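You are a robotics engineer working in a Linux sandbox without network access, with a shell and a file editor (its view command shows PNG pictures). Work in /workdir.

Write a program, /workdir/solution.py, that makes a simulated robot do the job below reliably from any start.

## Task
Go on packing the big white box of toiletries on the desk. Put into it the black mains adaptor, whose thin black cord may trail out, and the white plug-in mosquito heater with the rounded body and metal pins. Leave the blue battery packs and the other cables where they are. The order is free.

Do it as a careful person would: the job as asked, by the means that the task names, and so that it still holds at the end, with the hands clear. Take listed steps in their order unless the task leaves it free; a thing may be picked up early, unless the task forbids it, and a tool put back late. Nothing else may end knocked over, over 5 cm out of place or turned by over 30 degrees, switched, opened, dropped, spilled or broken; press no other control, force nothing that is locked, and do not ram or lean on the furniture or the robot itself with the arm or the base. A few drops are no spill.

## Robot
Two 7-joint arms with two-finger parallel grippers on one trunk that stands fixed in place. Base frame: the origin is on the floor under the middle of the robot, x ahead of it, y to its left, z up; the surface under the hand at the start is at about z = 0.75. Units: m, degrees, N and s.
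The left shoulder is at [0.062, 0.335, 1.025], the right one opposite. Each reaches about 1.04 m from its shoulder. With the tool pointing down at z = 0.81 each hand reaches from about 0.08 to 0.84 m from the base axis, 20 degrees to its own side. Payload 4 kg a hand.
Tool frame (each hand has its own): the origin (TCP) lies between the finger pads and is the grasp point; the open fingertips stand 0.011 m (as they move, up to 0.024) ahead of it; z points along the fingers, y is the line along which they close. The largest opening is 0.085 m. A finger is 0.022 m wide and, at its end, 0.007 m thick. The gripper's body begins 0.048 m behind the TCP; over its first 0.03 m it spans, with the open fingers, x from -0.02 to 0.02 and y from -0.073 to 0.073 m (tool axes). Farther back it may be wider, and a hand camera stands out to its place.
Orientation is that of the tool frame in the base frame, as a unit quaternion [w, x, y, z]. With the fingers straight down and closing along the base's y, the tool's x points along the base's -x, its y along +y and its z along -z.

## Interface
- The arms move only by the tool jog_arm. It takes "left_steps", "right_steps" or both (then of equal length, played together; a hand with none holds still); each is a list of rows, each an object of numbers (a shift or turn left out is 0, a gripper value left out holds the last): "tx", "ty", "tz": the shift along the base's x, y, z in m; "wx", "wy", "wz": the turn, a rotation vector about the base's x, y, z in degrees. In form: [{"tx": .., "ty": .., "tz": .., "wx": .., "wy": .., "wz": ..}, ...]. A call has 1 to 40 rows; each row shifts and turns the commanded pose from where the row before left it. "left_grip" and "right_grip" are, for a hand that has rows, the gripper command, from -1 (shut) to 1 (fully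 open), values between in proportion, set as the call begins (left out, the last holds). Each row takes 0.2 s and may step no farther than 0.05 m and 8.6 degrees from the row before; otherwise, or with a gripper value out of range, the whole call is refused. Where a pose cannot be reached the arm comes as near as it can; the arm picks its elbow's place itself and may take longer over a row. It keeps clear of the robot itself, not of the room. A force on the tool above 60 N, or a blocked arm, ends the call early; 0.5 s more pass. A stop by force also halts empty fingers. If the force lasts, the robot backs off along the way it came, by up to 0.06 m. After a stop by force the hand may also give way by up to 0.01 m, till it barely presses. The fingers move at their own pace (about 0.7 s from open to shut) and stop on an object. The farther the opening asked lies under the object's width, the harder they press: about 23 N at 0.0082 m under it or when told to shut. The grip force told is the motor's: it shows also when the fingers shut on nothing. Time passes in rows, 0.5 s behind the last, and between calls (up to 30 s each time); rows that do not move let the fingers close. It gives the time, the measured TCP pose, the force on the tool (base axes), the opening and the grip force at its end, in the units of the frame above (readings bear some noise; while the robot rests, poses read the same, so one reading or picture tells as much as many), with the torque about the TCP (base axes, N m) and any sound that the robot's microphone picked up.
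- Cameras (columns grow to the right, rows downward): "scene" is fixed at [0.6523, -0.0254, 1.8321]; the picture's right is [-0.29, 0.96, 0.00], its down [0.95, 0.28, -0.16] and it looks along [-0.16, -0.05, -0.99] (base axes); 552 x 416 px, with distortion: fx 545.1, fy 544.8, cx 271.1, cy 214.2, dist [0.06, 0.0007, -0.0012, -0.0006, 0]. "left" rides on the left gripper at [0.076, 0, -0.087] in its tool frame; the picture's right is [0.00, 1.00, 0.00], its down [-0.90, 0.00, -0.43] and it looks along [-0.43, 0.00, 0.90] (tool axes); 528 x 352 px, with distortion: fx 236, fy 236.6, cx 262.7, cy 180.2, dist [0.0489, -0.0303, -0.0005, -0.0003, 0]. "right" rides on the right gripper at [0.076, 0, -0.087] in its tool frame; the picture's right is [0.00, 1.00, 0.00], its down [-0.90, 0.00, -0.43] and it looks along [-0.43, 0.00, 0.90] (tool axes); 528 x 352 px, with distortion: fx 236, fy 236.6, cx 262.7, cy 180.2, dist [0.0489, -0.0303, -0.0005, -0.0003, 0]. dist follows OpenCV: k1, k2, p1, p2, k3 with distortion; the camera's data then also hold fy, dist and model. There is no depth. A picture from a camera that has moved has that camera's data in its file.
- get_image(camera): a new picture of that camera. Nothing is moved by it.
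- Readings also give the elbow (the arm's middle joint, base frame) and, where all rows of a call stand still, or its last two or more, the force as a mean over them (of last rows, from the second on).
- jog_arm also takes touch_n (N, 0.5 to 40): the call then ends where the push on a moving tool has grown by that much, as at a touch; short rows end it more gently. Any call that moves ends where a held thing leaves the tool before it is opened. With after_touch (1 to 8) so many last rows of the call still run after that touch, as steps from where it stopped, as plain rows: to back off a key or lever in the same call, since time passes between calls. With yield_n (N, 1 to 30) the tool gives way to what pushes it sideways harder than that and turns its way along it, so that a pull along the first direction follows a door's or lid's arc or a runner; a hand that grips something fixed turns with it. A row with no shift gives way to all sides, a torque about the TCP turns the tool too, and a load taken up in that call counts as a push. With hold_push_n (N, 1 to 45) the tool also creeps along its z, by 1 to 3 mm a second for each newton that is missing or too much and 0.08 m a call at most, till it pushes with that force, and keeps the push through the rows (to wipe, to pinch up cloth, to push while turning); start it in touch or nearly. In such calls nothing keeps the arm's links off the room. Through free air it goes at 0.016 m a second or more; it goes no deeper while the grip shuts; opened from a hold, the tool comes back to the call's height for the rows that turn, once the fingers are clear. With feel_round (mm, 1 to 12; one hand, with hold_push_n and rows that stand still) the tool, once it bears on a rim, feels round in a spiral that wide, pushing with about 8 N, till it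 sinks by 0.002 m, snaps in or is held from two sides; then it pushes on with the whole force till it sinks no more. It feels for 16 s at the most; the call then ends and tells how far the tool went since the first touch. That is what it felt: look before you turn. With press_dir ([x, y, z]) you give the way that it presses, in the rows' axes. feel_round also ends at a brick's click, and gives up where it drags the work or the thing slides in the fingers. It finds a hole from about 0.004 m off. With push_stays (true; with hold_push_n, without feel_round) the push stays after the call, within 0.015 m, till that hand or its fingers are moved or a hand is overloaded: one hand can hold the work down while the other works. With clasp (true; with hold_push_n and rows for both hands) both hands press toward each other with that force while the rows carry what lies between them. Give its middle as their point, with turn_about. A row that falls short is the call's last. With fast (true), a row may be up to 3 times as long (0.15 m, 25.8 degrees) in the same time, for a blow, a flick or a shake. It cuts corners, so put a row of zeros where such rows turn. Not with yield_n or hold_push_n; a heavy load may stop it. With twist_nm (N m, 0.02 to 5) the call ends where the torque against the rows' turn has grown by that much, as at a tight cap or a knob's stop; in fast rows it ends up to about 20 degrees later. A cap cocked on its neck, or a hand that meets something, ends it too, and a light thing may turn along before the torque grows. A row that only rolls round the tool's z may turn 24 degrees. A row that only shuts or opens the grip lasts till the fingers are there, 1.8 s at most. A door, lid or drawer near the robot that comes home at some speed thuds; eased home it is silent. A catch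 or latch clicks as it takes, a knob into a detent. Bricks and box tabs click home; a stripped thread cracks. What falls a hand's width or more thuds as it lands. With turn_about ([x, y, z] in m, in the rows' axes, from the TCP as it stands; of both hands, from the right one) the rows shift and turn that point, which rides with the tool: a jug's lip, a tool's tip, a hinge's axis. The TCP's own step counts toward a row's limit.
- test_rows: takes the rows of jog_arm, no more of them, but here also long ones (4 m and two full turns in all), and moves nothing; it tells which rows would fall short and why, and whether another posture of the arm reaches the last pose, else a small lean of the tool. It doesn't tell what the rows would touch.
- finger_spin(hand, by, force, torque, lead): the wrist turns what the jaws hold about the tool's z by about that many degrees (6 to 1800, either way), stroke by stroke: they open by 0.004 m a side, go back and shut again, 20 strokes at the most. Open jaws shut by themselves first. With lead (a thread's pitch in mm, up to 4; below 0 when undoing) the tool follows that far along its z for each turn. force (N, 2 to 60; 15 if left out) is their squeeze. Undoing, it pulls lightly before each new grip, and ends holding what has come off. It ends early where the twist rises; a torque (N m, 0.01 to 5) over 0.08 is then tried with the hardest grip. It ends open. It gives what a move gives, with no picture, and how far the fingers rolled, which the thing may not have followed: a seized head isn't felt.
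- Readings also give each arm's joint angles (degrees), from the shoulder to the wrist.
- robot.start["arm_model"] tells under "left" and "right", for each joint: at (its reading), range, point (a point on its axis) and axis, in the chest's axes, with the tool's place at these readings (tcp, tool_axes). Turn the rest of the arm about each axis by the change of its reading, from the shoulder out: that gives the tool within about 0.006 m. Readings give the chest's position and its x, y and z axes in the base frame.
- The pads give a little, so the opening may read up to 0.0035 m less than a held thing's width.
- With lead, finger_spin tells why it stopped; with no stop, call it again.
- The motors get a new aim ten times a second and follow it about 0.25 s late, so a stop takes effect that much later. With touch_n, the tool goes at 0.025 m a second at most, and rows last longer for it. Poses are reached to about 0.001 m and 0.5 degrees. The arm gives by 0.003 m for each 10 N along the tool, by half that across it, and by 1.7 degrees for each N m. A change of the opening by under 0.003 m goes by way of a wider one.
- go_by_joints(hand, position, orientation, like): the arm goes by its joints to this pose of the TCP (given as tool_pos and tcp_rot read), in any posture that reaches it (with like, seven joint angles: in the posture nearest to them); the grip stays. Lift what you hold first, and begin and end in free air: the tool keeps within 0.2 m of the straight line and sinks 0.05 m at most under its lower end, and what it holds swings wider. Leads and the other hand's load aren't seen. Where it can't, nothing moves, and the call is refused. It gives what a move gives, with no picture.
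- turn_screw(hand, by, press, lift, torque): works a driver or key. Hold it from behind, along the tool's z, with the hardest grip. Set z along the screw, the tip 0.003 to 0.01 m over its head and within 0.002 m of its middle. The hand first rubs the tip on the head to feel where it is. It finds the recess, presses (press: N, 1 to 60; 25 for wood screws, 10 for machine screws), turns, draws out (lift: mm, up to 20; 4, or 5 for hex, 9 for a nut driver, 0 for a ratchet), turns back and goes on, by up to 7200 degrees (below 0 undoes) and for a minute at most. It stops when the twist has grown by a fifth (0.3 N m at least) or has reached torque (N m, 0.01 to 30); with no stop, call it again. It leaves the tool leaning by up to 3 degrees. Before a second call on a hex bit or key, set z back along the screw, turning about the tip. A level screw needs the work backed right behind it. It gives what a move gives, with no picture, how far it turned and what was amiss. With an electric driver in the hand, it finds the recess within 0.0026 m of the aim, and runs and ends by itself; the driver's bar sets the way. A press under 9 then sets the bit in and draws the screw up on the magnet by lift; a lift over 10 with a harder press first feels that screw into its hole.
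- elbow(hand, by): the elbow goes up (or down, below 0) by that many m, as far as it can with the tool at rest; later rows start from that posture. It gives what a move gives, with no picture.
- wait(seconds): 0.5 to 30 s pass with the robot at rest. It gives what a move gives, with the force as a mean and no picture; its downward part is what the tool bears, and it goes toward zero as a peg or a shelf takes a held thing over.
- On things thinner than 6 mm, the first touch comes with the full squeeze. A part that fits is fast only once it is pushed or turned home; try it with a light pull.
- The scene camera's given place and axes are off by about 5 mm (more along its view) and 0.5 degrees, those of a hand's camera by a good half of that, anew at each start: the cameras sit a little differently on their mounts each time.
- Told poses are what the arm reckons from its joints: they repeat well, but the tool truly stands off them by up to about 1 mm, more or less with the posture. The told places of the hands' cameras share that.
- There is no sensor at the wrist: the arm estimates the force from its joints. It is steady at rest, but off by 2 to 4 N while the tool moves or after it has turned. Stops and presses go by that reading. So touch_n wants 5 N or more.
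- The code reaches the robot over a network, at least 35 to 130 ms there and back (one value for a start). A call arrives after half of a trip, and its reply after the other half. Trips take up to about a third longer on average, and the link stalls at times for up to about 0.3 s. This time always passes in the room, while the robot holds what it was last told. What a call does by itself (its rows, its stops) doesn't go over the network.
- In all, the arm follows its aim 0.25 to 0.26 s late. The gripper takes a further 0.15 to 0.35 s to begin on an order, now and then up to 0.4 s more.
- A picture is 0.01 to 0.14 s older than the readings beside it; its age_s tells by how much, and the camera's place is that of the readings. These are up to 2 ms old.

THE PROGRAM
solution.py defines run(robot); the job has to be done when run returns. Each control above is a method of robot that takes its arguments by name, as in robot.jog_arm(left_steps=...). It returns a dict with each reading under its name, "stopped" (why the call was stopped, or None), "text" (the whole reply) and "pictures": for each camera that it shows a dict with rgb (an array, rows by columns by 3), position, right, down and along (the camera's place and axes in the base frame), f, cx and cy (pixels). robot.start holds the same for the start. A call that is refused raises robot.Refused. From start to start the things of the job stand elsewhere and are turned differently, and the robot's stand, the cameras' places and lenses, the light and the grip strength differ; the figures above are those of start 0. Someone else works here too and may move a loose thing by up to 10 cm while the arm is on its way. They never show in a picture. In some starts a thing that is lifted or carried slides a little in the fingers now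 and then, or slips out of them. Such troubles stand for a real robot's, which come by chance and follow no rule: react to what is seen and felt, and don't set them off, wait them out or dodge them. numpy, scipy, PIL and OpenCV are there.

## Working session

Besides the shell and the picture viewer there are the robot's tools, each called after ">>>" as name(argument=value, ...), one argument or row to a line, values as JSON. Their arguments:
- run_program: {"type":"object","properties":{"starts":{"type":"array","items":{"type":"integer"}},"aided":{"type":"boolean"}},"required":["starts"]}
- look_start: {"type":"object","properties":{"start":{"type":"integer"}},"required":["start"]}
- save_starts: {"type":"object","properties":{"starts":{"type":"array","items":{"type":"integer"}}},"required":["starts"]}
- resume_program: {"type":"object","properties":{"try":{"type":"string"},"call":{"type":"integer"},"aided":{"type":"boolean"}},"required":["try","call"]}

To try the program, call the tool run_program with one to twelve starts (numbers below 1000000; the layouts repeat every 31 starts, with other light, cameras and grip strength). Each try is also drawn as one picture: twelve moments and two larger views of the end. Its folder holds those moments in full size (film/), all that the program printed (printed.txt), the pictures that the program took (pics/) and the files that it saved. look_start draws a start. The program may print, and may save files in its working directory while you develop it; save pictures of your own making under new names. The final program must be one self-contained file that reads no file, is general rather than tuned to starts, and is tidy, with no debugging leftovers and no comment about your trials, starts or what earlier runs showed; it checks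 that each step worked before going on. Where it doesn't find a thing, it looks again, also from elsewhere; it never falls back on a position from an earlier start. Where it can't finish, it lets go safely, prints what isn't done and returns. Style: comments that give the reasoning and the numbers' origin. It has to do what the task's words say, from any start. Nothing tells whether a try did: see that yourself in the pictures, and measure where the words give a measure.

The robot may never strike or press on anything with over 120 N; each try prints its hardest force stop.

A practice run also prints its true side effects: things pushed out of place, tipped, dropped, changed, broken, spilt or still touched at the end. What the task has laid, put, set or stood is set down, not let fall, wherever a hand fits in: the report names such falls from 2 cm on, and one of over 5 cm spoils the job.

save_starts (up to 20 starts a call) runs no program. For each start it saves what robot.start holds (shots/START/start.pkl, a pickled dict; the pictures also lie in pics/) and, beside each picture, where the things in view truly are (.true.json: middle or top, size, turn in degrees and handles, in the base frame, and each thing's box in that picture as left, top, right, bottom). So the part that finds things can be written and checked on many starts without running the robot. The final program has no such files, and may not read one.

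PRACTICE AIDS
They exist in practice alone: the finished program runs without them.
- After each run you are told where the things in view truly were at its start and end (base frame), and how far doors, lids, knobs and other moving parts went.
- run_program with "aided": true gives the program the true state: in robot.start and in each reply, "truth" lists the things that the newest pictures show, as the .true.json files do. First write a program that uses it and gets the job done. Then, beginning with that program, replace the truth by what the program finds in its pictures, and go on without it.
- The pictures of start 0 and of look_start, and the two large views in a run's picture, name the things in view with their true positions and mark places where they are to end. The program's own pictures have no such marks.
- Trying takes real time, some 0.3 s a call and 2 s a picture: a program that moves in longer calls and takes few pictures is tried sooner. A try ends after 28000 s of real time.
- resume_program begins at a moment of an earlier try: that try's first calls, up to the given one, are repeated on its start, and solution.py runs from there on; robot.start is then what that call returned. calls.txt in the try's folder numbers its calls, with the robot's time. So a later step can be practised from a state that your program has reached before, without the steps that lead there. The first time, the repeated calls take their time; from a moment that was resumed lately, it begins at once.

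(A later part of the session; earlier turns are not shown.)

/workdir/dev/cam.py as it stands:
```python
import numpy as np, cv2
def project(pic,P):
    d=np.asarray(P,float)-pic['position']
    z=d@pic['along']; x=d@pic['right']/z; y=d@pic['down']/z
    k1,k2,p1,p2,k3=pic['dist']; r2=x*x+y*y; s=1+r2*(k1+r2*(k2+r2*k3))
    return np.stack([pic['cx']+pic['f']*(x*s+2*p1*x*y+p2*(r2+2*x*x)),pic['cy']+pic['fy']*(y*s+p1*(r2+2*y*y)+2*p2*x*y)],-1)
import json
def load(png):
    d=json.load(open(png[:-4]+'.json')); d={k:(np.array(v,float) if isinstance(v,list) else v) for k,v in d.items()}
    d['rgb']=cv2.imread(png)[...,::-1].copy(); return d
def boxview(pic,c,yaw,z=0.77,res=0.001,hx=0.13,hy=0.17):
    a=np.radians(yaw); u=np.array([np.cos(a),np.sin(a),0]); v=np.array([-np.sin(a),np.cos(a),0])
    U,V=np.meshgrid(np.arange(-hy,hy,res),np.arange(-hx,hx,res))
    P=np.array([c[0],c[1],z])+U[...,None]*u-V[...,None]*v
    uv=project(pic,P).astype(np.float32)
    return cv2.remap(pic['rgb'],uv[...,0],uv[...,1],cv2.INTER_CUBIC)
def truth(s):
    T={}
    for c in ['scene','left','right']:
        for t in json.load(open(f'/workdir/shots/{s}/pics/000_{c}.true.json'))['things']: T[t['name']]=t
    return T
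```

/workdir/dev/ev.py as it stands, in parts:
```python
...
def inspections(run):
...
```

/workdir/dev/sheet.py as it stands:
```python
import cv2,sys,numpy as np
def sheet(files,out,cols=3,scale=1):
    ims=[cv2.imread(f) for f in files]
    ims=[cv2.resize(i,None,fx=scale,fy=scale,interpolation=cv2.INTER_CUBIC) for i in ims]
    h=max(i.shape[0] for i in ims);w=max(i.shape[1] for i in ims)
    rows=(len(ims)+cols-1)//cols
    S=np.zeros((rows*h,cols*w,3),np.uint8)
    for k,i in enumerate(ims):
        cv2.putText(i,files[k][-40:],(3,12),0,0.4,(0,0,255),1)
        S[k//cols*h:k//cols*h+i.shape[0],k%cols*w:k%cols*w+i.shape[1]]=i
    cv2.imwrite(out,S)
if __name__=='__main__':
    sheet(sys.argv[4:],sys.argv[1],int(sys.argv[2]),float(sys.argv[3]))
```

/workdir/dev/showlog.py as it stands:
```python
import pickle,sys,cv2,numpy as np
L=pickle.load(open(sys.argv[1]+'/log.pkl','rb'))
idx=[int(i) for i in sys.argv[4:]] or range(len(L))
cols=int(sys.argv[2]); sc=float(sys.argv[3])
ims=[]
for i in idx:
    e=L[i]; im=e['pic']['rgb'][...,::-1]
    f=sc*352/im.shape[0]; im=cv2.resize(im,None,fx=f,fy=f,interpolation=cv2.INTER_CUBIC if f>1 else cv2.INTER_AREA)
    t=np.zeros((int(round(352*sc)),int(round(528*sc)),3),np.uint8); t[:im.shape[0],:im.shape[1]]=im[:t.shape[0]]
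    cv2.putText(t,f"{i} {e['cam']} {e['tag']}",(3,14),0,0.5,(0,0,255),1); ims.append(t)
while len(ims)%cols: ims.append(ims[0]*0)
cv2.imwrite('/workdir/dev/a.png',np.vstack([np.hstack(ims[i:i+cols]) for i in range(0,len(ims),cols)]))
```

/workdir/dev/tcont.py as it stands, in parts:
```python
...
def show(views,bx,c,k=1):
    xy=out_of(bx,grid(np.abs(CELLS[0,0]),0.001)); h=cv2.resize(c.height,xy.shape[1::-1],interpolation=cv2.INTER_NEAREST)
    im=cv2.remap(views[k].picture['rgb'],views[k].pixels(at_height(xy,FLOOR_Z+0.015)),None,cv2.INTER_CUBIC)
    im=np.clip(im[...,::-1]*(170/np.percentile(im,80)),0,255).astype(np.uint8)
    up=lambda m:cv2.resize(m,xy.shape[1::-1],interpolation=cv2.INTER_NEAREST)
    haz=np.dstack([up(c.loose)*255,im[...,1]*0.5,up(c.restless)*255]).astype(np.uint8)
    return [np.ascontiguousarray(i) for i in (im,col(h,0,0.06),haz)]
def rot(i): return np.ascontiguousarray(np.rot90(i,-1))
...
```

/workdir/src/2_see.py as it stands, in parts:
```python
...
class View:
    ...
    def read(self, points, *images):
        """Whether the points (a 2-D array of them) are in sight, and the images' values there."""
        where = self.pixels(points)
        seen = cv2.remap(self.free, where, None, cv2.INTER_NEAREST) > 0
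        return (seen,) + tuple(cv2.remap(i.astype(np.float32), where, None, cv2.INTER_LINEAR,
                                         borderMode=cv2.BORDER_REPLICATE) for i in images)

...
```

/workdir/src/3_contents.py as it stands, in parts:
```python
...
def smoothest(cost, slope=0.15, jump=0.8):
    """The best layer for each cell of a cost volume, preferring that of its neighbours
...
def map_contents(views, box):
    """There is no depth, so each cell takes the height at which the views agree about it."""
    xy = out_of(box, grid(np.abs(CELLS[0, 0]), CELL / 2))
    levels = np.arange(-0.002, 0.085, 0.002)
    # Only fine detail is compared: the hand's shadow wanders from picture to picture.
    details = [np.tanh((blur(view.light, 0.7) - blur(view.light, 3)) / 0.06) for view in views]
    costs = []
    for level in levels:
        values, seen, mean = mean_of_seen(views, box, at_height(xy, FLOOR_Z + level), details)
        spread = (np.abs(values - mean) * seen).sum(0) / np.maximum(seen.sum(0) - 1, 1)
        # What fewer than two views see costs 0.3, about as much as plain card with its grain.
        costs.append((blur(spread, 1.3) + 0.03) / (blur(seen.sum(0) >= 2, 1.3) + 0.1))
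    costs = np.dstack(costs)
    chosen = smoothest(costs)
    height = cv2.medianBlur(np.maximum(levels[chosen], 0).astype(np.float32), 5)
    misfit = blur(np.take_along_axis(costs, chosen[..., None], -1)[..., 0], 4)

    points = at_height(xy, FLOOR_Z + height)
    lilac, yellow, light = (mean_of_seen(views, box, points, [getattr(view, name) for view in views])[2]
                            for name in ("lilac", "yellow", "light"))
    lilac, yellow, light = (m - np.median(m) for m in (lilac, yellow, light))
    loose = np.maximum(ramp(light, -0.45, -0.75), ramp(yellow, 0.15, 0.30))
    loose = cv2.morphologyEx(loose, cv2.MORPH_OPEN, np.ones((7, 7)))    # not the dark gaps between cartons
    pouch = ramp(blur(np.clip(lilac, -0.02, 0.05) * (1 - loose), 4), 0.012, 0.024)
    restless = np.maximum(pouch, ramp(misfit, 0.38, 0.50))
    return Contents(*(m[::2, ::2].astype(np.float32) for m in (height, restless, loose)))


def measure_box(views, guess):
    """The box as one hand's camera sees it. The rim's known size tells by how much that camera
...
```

```bash
cd /workdir; grep -v "pic \|\* box" runs/008_start11/printed.txt | cut -c1-210 | sed -n 8,85p; python3 dev/ev.py runs/008_start{11,6,5,2}
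```

```text
     19.8 l move<look_from_above<inspect_box       [ 0.6994 -0.0063  0.9685] y180 p25 w0.0851 g0 F[3.2, 0.0, 1.8] 
     21.2 l move<look_from_above<inspect_box       [0.6999 0.0548 0.9699] y180 p25 w0.0851 g0 F[2.5, -1.9, 0.4] 
     22.6 l move<look_from_above<inspect_box       [0.7005 0.1147 0.969 ] y180 p25 w0.0851 g0 F[3.0, -1.7, -0.1] 
 * measure_box Box([0.7515 0.0548] 89.4 s=0.91)
 * map_contents Contents
 * ranked_plans []
 * choose None
     26.3 l move<slide_clear<pick_up               [0.5778 0.1728 0.94  ] y180 p25 w0.0851 g0 F[1.7, -0.7, 0.5] 
     30.9 l feel<slide_clear<pick_up               [0.5778 0.1739 0.8438] y179 p25 w0.0851 g0 F[-0.8, -0.5, 2.4] 
 * search_box Box([0.7495 0.049 ] 89.3 s=0.86)
 * find_thing Thing(mosquito heater L0 [0.579 0.173] -88 s=0.68)
     34.0 l set_opening<slide_clear<pick_up        [0.5777 0.1737 0.844 ] y179 p25 w0.0000 g34 F[-0.1, -0.1, 1.0] 
     38.0 l feel<slide_clear<pick_up               [0.5782 0.1729 0.8043] y179 p25 w0.0000 g35 F[-0.9, -1.5, -0.4] stopped in row 17 (left hand): the force on the tool changed by as much as was asked; the comma
     41.0 l slide_clear<pick_up<try_packing        [0.5351 0.1727 0.8044] y179 p25 w0.0000 g33 F[4.3, 0.6, 5.7] 
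     42.6 l move<rise<slide_clear                  [0.5336 0.1733 0.8305] y180 p25 w0.0000 g35 F[-0.3, 1.7, -3.7] 
     44.4 l move<rise<slide_clear                  [0.5345 0.173  0.9409] y179 p26 w0.0000 g35 F[0.1, 0.1, -2.8] 
     46.2 l set_opening<slide_clear<pick_up        [0.5345 0.1731 0.9405] y179 p26 w0.0851 g0 F[0.8, -0.5, -2.0] 
 * find_thing Thing(mosquito heater L0 [0.535 0.173] -90 s=0.87)
 * ranked_plans [[Grip(right t0 p40 aside 0.000 open 0.074 c=0.38), Place([ 0.084 -0.027] 150 h=0.026 c=1.72)], [Grip(left t0 p40 aside 0.000 open 0.074 c=0.38), Place([ 0.09  -0.045] 135 h=0.026 c=1.80)], [Gri
     51.0 l move<park<make_room_for                [0.3802 0.4402 1.1002] y130 p35 w0.0851 g0 F[1.2, -2.1, -1.5] 
 * can_follow True
 * choose [Grip(right t0 p40 aside 0.000 open 0.074 c=0.38), Place([ 0.084 -0.027] 150 h=0.026 c=1.72)]
     55.4 r move<go_down_to<pick_up                [0.5346 0.1641 0.939 ] y-90 p40 w0.0851 g0 F[0.9, -4.7, 3.8] 
     56.6 r set_opening<go_down_to<pick_up         [0.5349 0.164  0.9398] y-90 p40 w0.0745 g0 F[0.1, -2.8, 2.3] 
 * search_box Box([0.7495 0.049 ] 89.3 s=0.85)
 * find_thing Thing(mosquito heater L0 [0.53  0.174] -90 s=0.86)
     59.0 r move<go_down_to<pick_up                [0.5305 0.1659 0.9403] y-90 p40 w0.0745 g0 F[1.1, -5.2, 2.8] 
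     64.4 r feel<go_down_to<pick_up                [0.5308 0.1656 0.822 ] y-90 p40 w0.0745 g0 F[0.2, 2.0, 2.7] 
 * search_box Box([0.749 0.049] 89.3 s=0.87)
 * find_thing Thing(mosquito heater L0 [0.531 0.174] -90 s=0.78)
     66.9 r move<go_down_to<pick_up                [0.5307 0.1657 0.8222] y-90 p40 w0.0745 g0 F[-0.2, 0.2, 1.7] 
     69.3 r feel<go_down_to<pick_up                [0.5302 0.166  0.7783] y-90 p40 w0.0745 g0 F[-1.7, -0.1, 0.0] 
     71.2 r set_opening<pick_up<try_packing        [0.5307 0.1658 0.7787] y-90 p40 w0.0513 g42 F[-1.6, 1.9, 1.2] 
     72.8 r move<rise<pick_up                      [0.5309 0.1667 0.8083] y-90 p40 w0.0513 g42 F[0.3, 0.2, -2.2] 
     74.8 r move<rise<pick_up                      [0.5306 0.1658 0.9401] y-90 p40 w0.0509 g41 F[-0.6, 0.8, -2.8] 
 * pick_up [Thing(mosquito heater L0 [0.531 0.174] -90 s=0.78), Grip(right t0 p40 aside 0.000 open 0.074 c=0.38), Place([ 0.084 -0.027] 150 h=0.026 c=1.72)]
     77.1 r move<put_in<try_packing                [0.7725 0.1316 0.9405] y-121 p40 w0.0509 g41 F[0.5, 1.2, -2.0] 
     78.3 r move<put_in<try_packing                [0.7729 0.1341 0.9393] y-120 p40 w0.0509 g42 F[0.0, 0.7, -2.5] 
     83.7 r feel<lower<put_in                      [0.7736 0.1344 0.8222] y-120 p40 w0.0505 g41 F[0.6, 0.5, 0.7] 
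     86.4 r feel<lower<put_in                      [0.7731 0.1347 0.8094] y-120 p40 w0.0505 g41 F[0.6, -1.5, 1.4] stopped in row 10 (right hand): the force on the tool changed by as much as was asked; the comma
     87.6 r set_opening<let_go<put_in              [0.773  0.1348 0.8093] y-120 p40 w0.0623 g0 F[0.4, -0.5, 0.6] 
     89.3 r move<rise<let_go                       [0.773  0.1344 0.8393] y-120 p40 w0.0623 g0 F[-0.9, -1.9, -2.7] 
     91.1 r move<rise<let_go                       [0.7729 0.1353 0.9396] y-120 p40 w0.0623 g0 F[-1.5, -0.7, -0.2] 
 * put_in Place([ 0.084 -0.027] 150 h=0.026 c=1.72)
     92.5 r set_opening<free_hands<try_packing     [0.773  0.1353 0.9397] y-120 p40 w0.0851 g0 F[-1.8, -1.4, -0.8] 
     95.1 r move<look_from_above<inspect_box       [0.747  0.0579 0.9695] y-180 p25 w0.0851 g0 F[-1.9, -0.8, -1.0] 
     96.9 r move<look_from_above<inspect_box       [0.6852 0.1183 0.9655] y-180 p35 w0.0851 g0 F[0.2, -0.6, -0.7] 
     98.2 r move<look_from_above<inspect_box       [0.7006 0.0573 0.9684] y-180 p25 w0.0851 g0 F[-1.5, -1.6, -0.1] 
     99.6 r move<look_from_above<inspect_box       [ 7.009e-01 -9.000e-04  9.698e-01] y-180 p25 w0.0851 g0 F[-2.4, -0.6, -1.1] 
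 * measure_box Box([0.7523 0.0588] 89.8 s=0.96)
 * map_contents Contents
 * heap_grew True
The mosquito heater lies in the box.
    105.0 r move<park<find_on_desk                 [ 0.3797 -0.4399  1.0996] y-130 p35 w0.0851 g0 F[-0.6, 0.5, -1.2] 
 * search_box Box([0.7495 0.049 ] 89.3 s=0.89)
 * find_thing Thing(mains adaptor L0 [ 0.56  -0.137] -152 s=0.61)
    110.5 r move<look_from_above<find_on_desk      [ 0.5284 -0.137   0.9585] y-180 p25 w0.0851 g0 F[-1.5, 0.0, -1.9] 
 * search_box Box([0.7495 0.049 ] 89.3 s=0.90)
 * find_thing Thing(mains adaptor L0 [ 0.565 -0.128] -148 s=0.88)
 * ranked_plans [[Grip(left t0 p25 aside 0.000 open 0.066 c=0.10), Place([ 0.072 -0.015] 120 h=0.056 c=6.76)], [Grip(right t0 p25 aside 0.000 open 0.066 c=0.00), Place([ 0.072 -0.015] 120 h=0.056 c=7.25)], [Gri
    115.2 r move<park<make_room_for                [ 0.3801 -0.4405  1.0994] y-130 p35 w0.0851 g0 F[-0.9, -0.9, -1.2] 
 * can_follow True
 * choose [Grip(left t0 p25 aside 0.000 open 0.066 c=0.10), Place([ 0.072 -0.015] 120 h=0.056 c=6.76)]
    120.9 l move<go_down_to<pick_up                [ 0.5447 -0.1391  0.9396] y212 p25 w0.0851 g0 F[-0.5, -0.1, -0.6] 
    122.3 l set_opening<go_down_to<pick_up         [ 0.5455 -0.1393  0.9394] y212 p25 w0.0665 g0 F[0.7, 0.2, -2.9] 
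 * search_box Box([0.7495 0.049 ] 89.3 s=0.90)
 * find_thing Thing(mains adaptor L0 [ 0.564 -0.134] -150 s=0.88)
    124.5 l move<go_down_to<pick_up                [ 0.5435 -0.1458  0.9398] y210 p25 w0.0665 g0 F[0.3, 0.2, -0.5] 
    129.9 l feel<go_down_to<pick_up                [ 0.5439 -0.1453  0.8237] y210 p25 w0.0665 g0 F[-1.3, 0.1, 0.2] 
 * search_box Box([0.749 0.049] 89.3 s=0.90)
 * find_thing Thing(mains adaptor L0 [ 0.564 -0.133] -148 s=0.74)
    132.3 l move<go_down_to<pick_up                [ 0.544  -0.1455  0.8241] y212 p25 w0.0665 g0 F[-0.2, 0.3, 0.1] 
    134.7 l feel<go_down_to<pick_up                [ 0.5451 -0.1448  0.7791] y212 p25 w0.0665 g0 F[0.4, -0.4, 0.5] 
    136.8 l set_opening<pick_up<try_packing        [ 0.5448 -0.1453  0.7796] y212 p25 w0.0429 g42 F[-1.1, -0.8, -0.3] 
    138.4 l move<rise<pick_up                      [ 0.5454 -0.1452  0.8097] y212 p25 w0.0429 g42 F[-0.8, -2.0, -3.3] 
    140.5 l move<rise<pick_up                      [ 0.5445 -0.1456  0.9394] y212 p25 w0.0429 g42 F[-1.3, 0.4, -1.9] 
 * pick_up [Thing(mains adaptor L0 [ 0.564 -0.133] -148 s=0.74), Grip(left t0 p25 aside 0.000 open 0.066 c=0.10), Place([ 0.072 -0.015] 120 h=0.056 c=6.76)]
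    143.1 l move<put_in<try_packing                [0.7484 0.1199 0.9405] y210 p25 w0.0433 g43 F[0.0, -2.3, -2.8] 
```

View /workdir/dev/a.png

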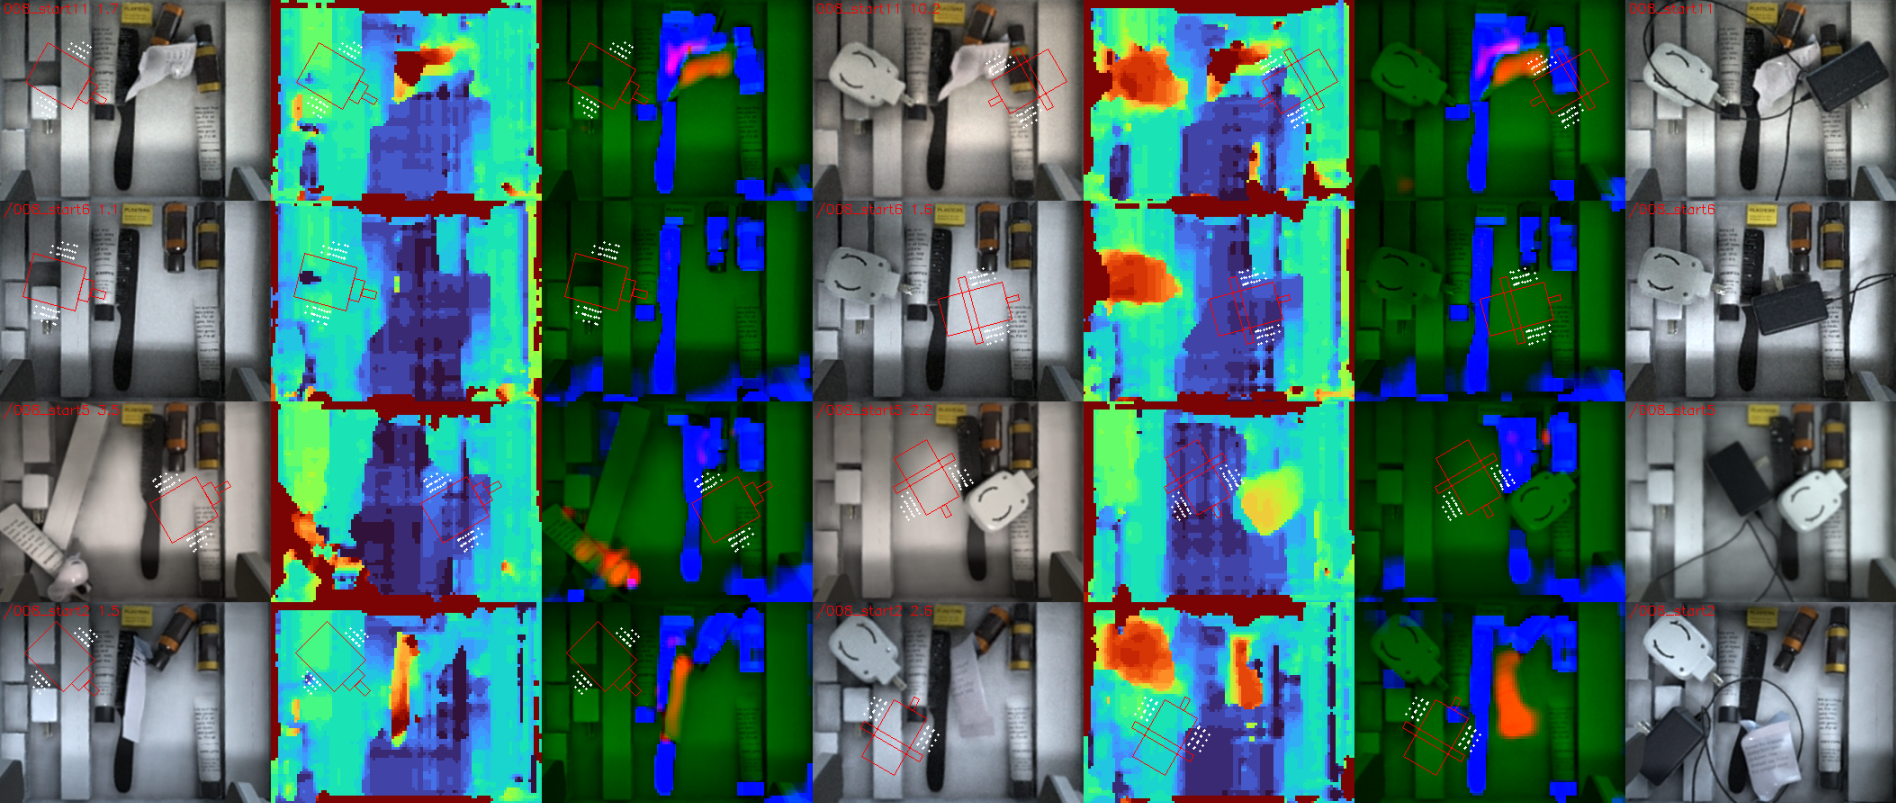

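View /workdir/runs/008_start5/film.png

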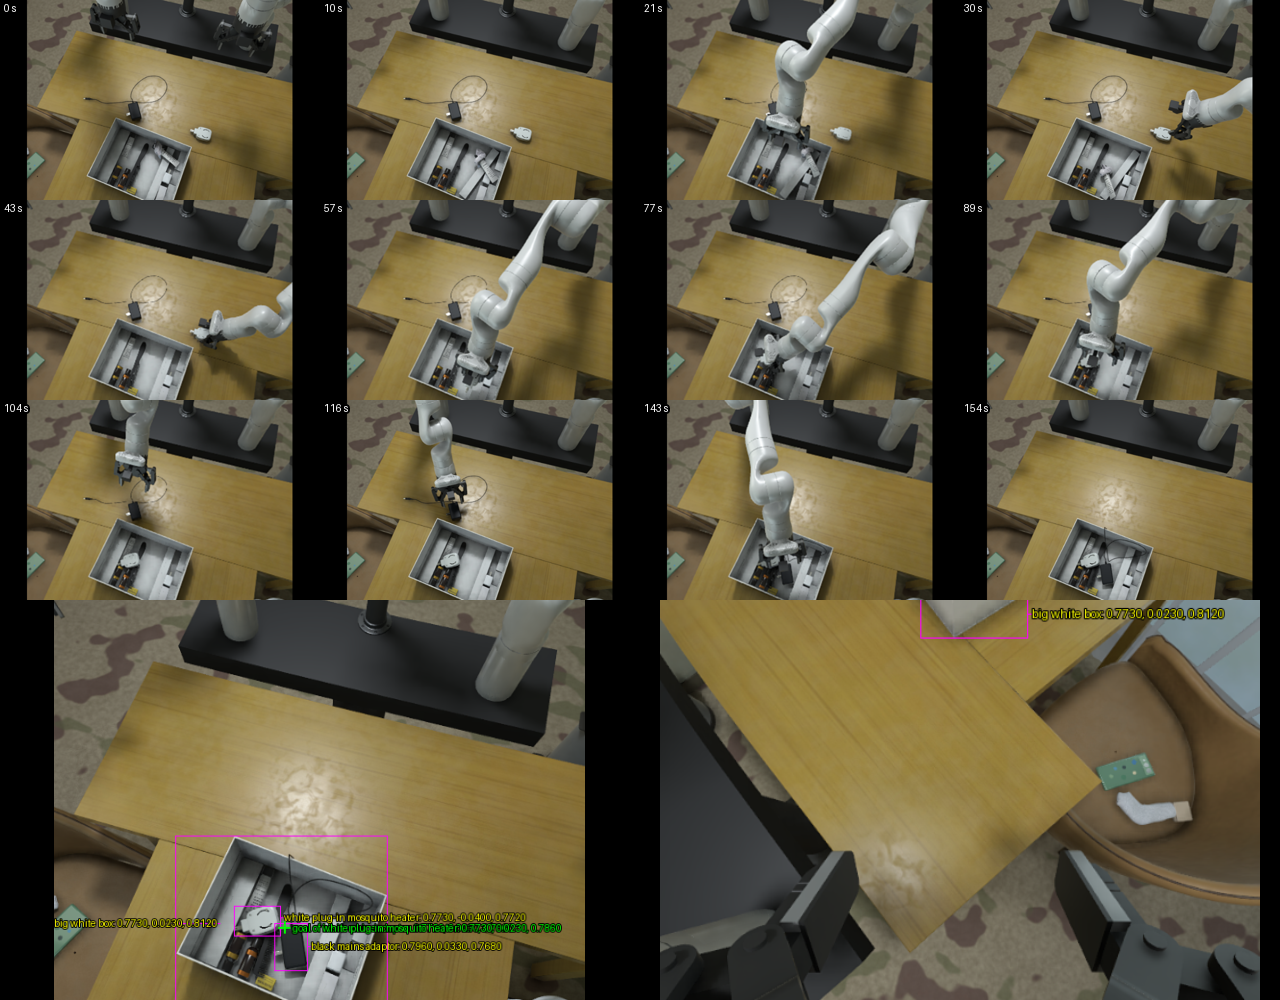

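```bash
cd /workdir; grep -v "pic \|\* box" runs/008_start11/printed.txt | cut -c1-250 | sed -n 85,90p; python3 dev/showlog.py runs/008_start2 3 1 14 26 27 28 30 31; cp dev/a.png dev/b.png; ls runs/008_start2/film; python3 dev/sheet.py dev/a.png 3 1 runs/008_start2/film/0[6-9]* runs/008_start2/film/1*
```

```text
    143.1 l move<put_in<try_packing                [0.7484 0.1199 0.9405] y210 p25 w0.0433 g43 F[0.0, -2.3, -2.8] 
    144.3 l move<put_in<try_packing                [0.7478 0.1161 0.9397] y209 p25 w0.0433 g42 F[1.5, -0.2, -2.6] 
    147.6 l feel<lower<put_in                      [0.7474 0.1162 0.8854] y209 p25 w0.0433 g42 F[-0.2, 1.0, 0.7] stopped in row 13 (left hand): the force on the tool changed by as much as was asked; the commanded pose now lies on the row's lin
    149.4 l move<rise<put_in                       [0.7476 0.1155 0.9164] y209 p25 w0.0433 g42 F[-1.1, -0.2, -0.3] 
    150.5 l move<rise<put_in                       [0.7472 0.1167 0.9401] y209 p25 w0.0433 g42 F[-2.0, 0.9, -1.1] 
    153.9 l move<put_in<try_packing                [ 0.7619 -0.0151  0.9394] y119 p25 w0.0433 g42 F[-2.4, 1.5, 1.1] 
00_0s.png
01_16s.png
02_30s.png
03_43s.png
04_55s.png
05_68s.png
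06_83s.png
07_89s.png
08_106s.png
09_120s.png
10_135s.png
11_147s.png
```

View /workdir/dev/b.png

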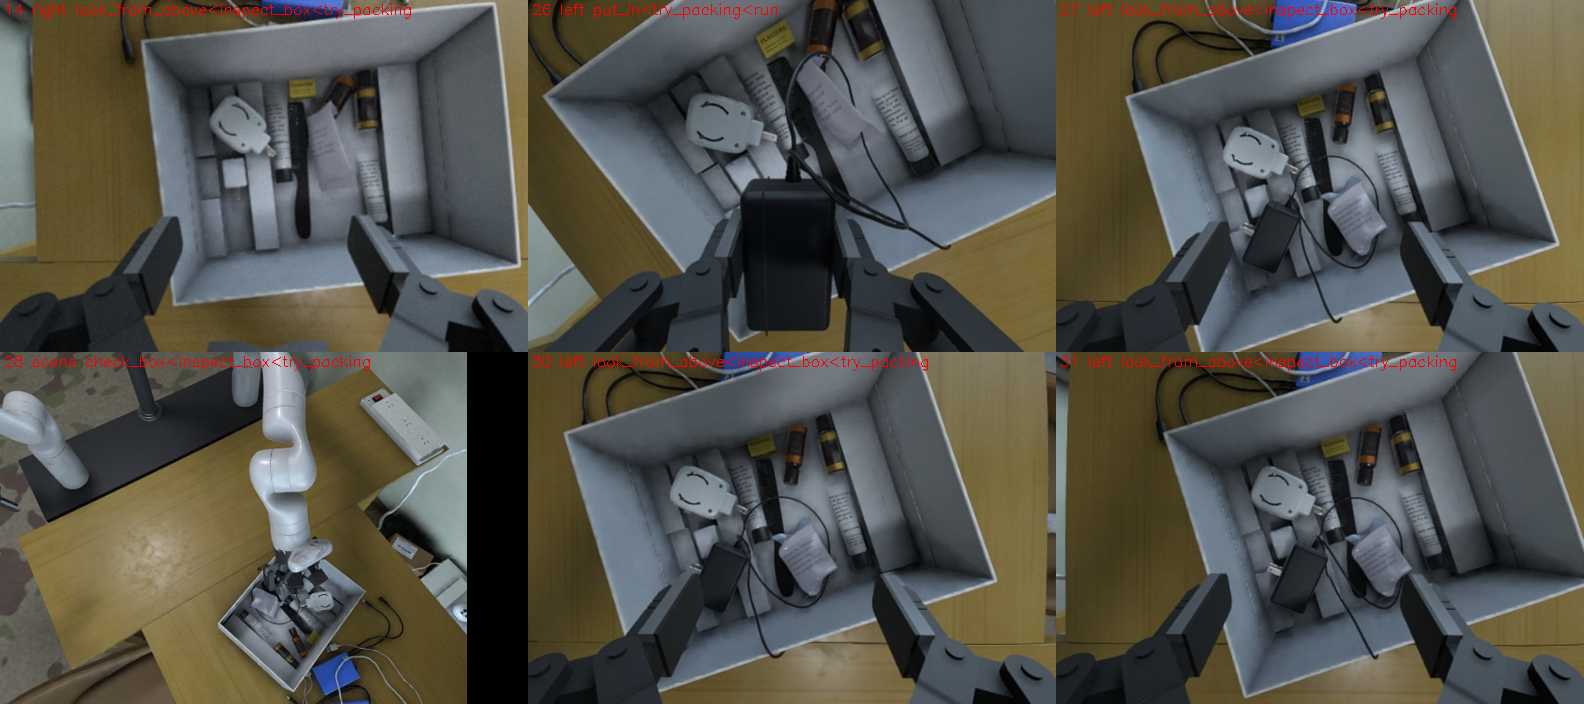

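```bash
cd /workdir; cat > dev/tprior.py <<'E'
import sys; sys.path.insert(0,'/workdir/dev')
from ev import *
from tcont import col
src=open('/workdir/src/3_contents.py').read()
rows=[]
for run,j in (('008_start11',1),('008_start5',0),('008_start2',1),('007_start16',1),('008_start6',1),('008_start6',2)):
    views,bx,r,nxt=inspections('runs/'+run)[j]; bx=measure_box(views,bx); row=[]
    for prior,opn in ((0,0),(0.6,0),(1.2,0),(2.0,0),(1.2,1)):
        g=dict(globals()); exec(src.replace("chosen = smoothest(costs)",f"chosen = smoothest(costs+({prior}*levels).astype(np.float32))"),g)
        c=g['map_contents'](views,bx)
        if opn: c=c._replace(height=cv2.morphologyEx(c.height,cv2.MORPH_OPEN,np.ones((3,3))))
        ims=[rot(i) for i in show(views,bx,c,2)]
        row+=ims[:2] if not row else ims[1:2]
    rows.append(np.hstack(row))
cv2.imwrite('/workdir/dev/a.png',np.vstack(rows))
E
python3 dev/tprior.py
```

```text
(no output)
```

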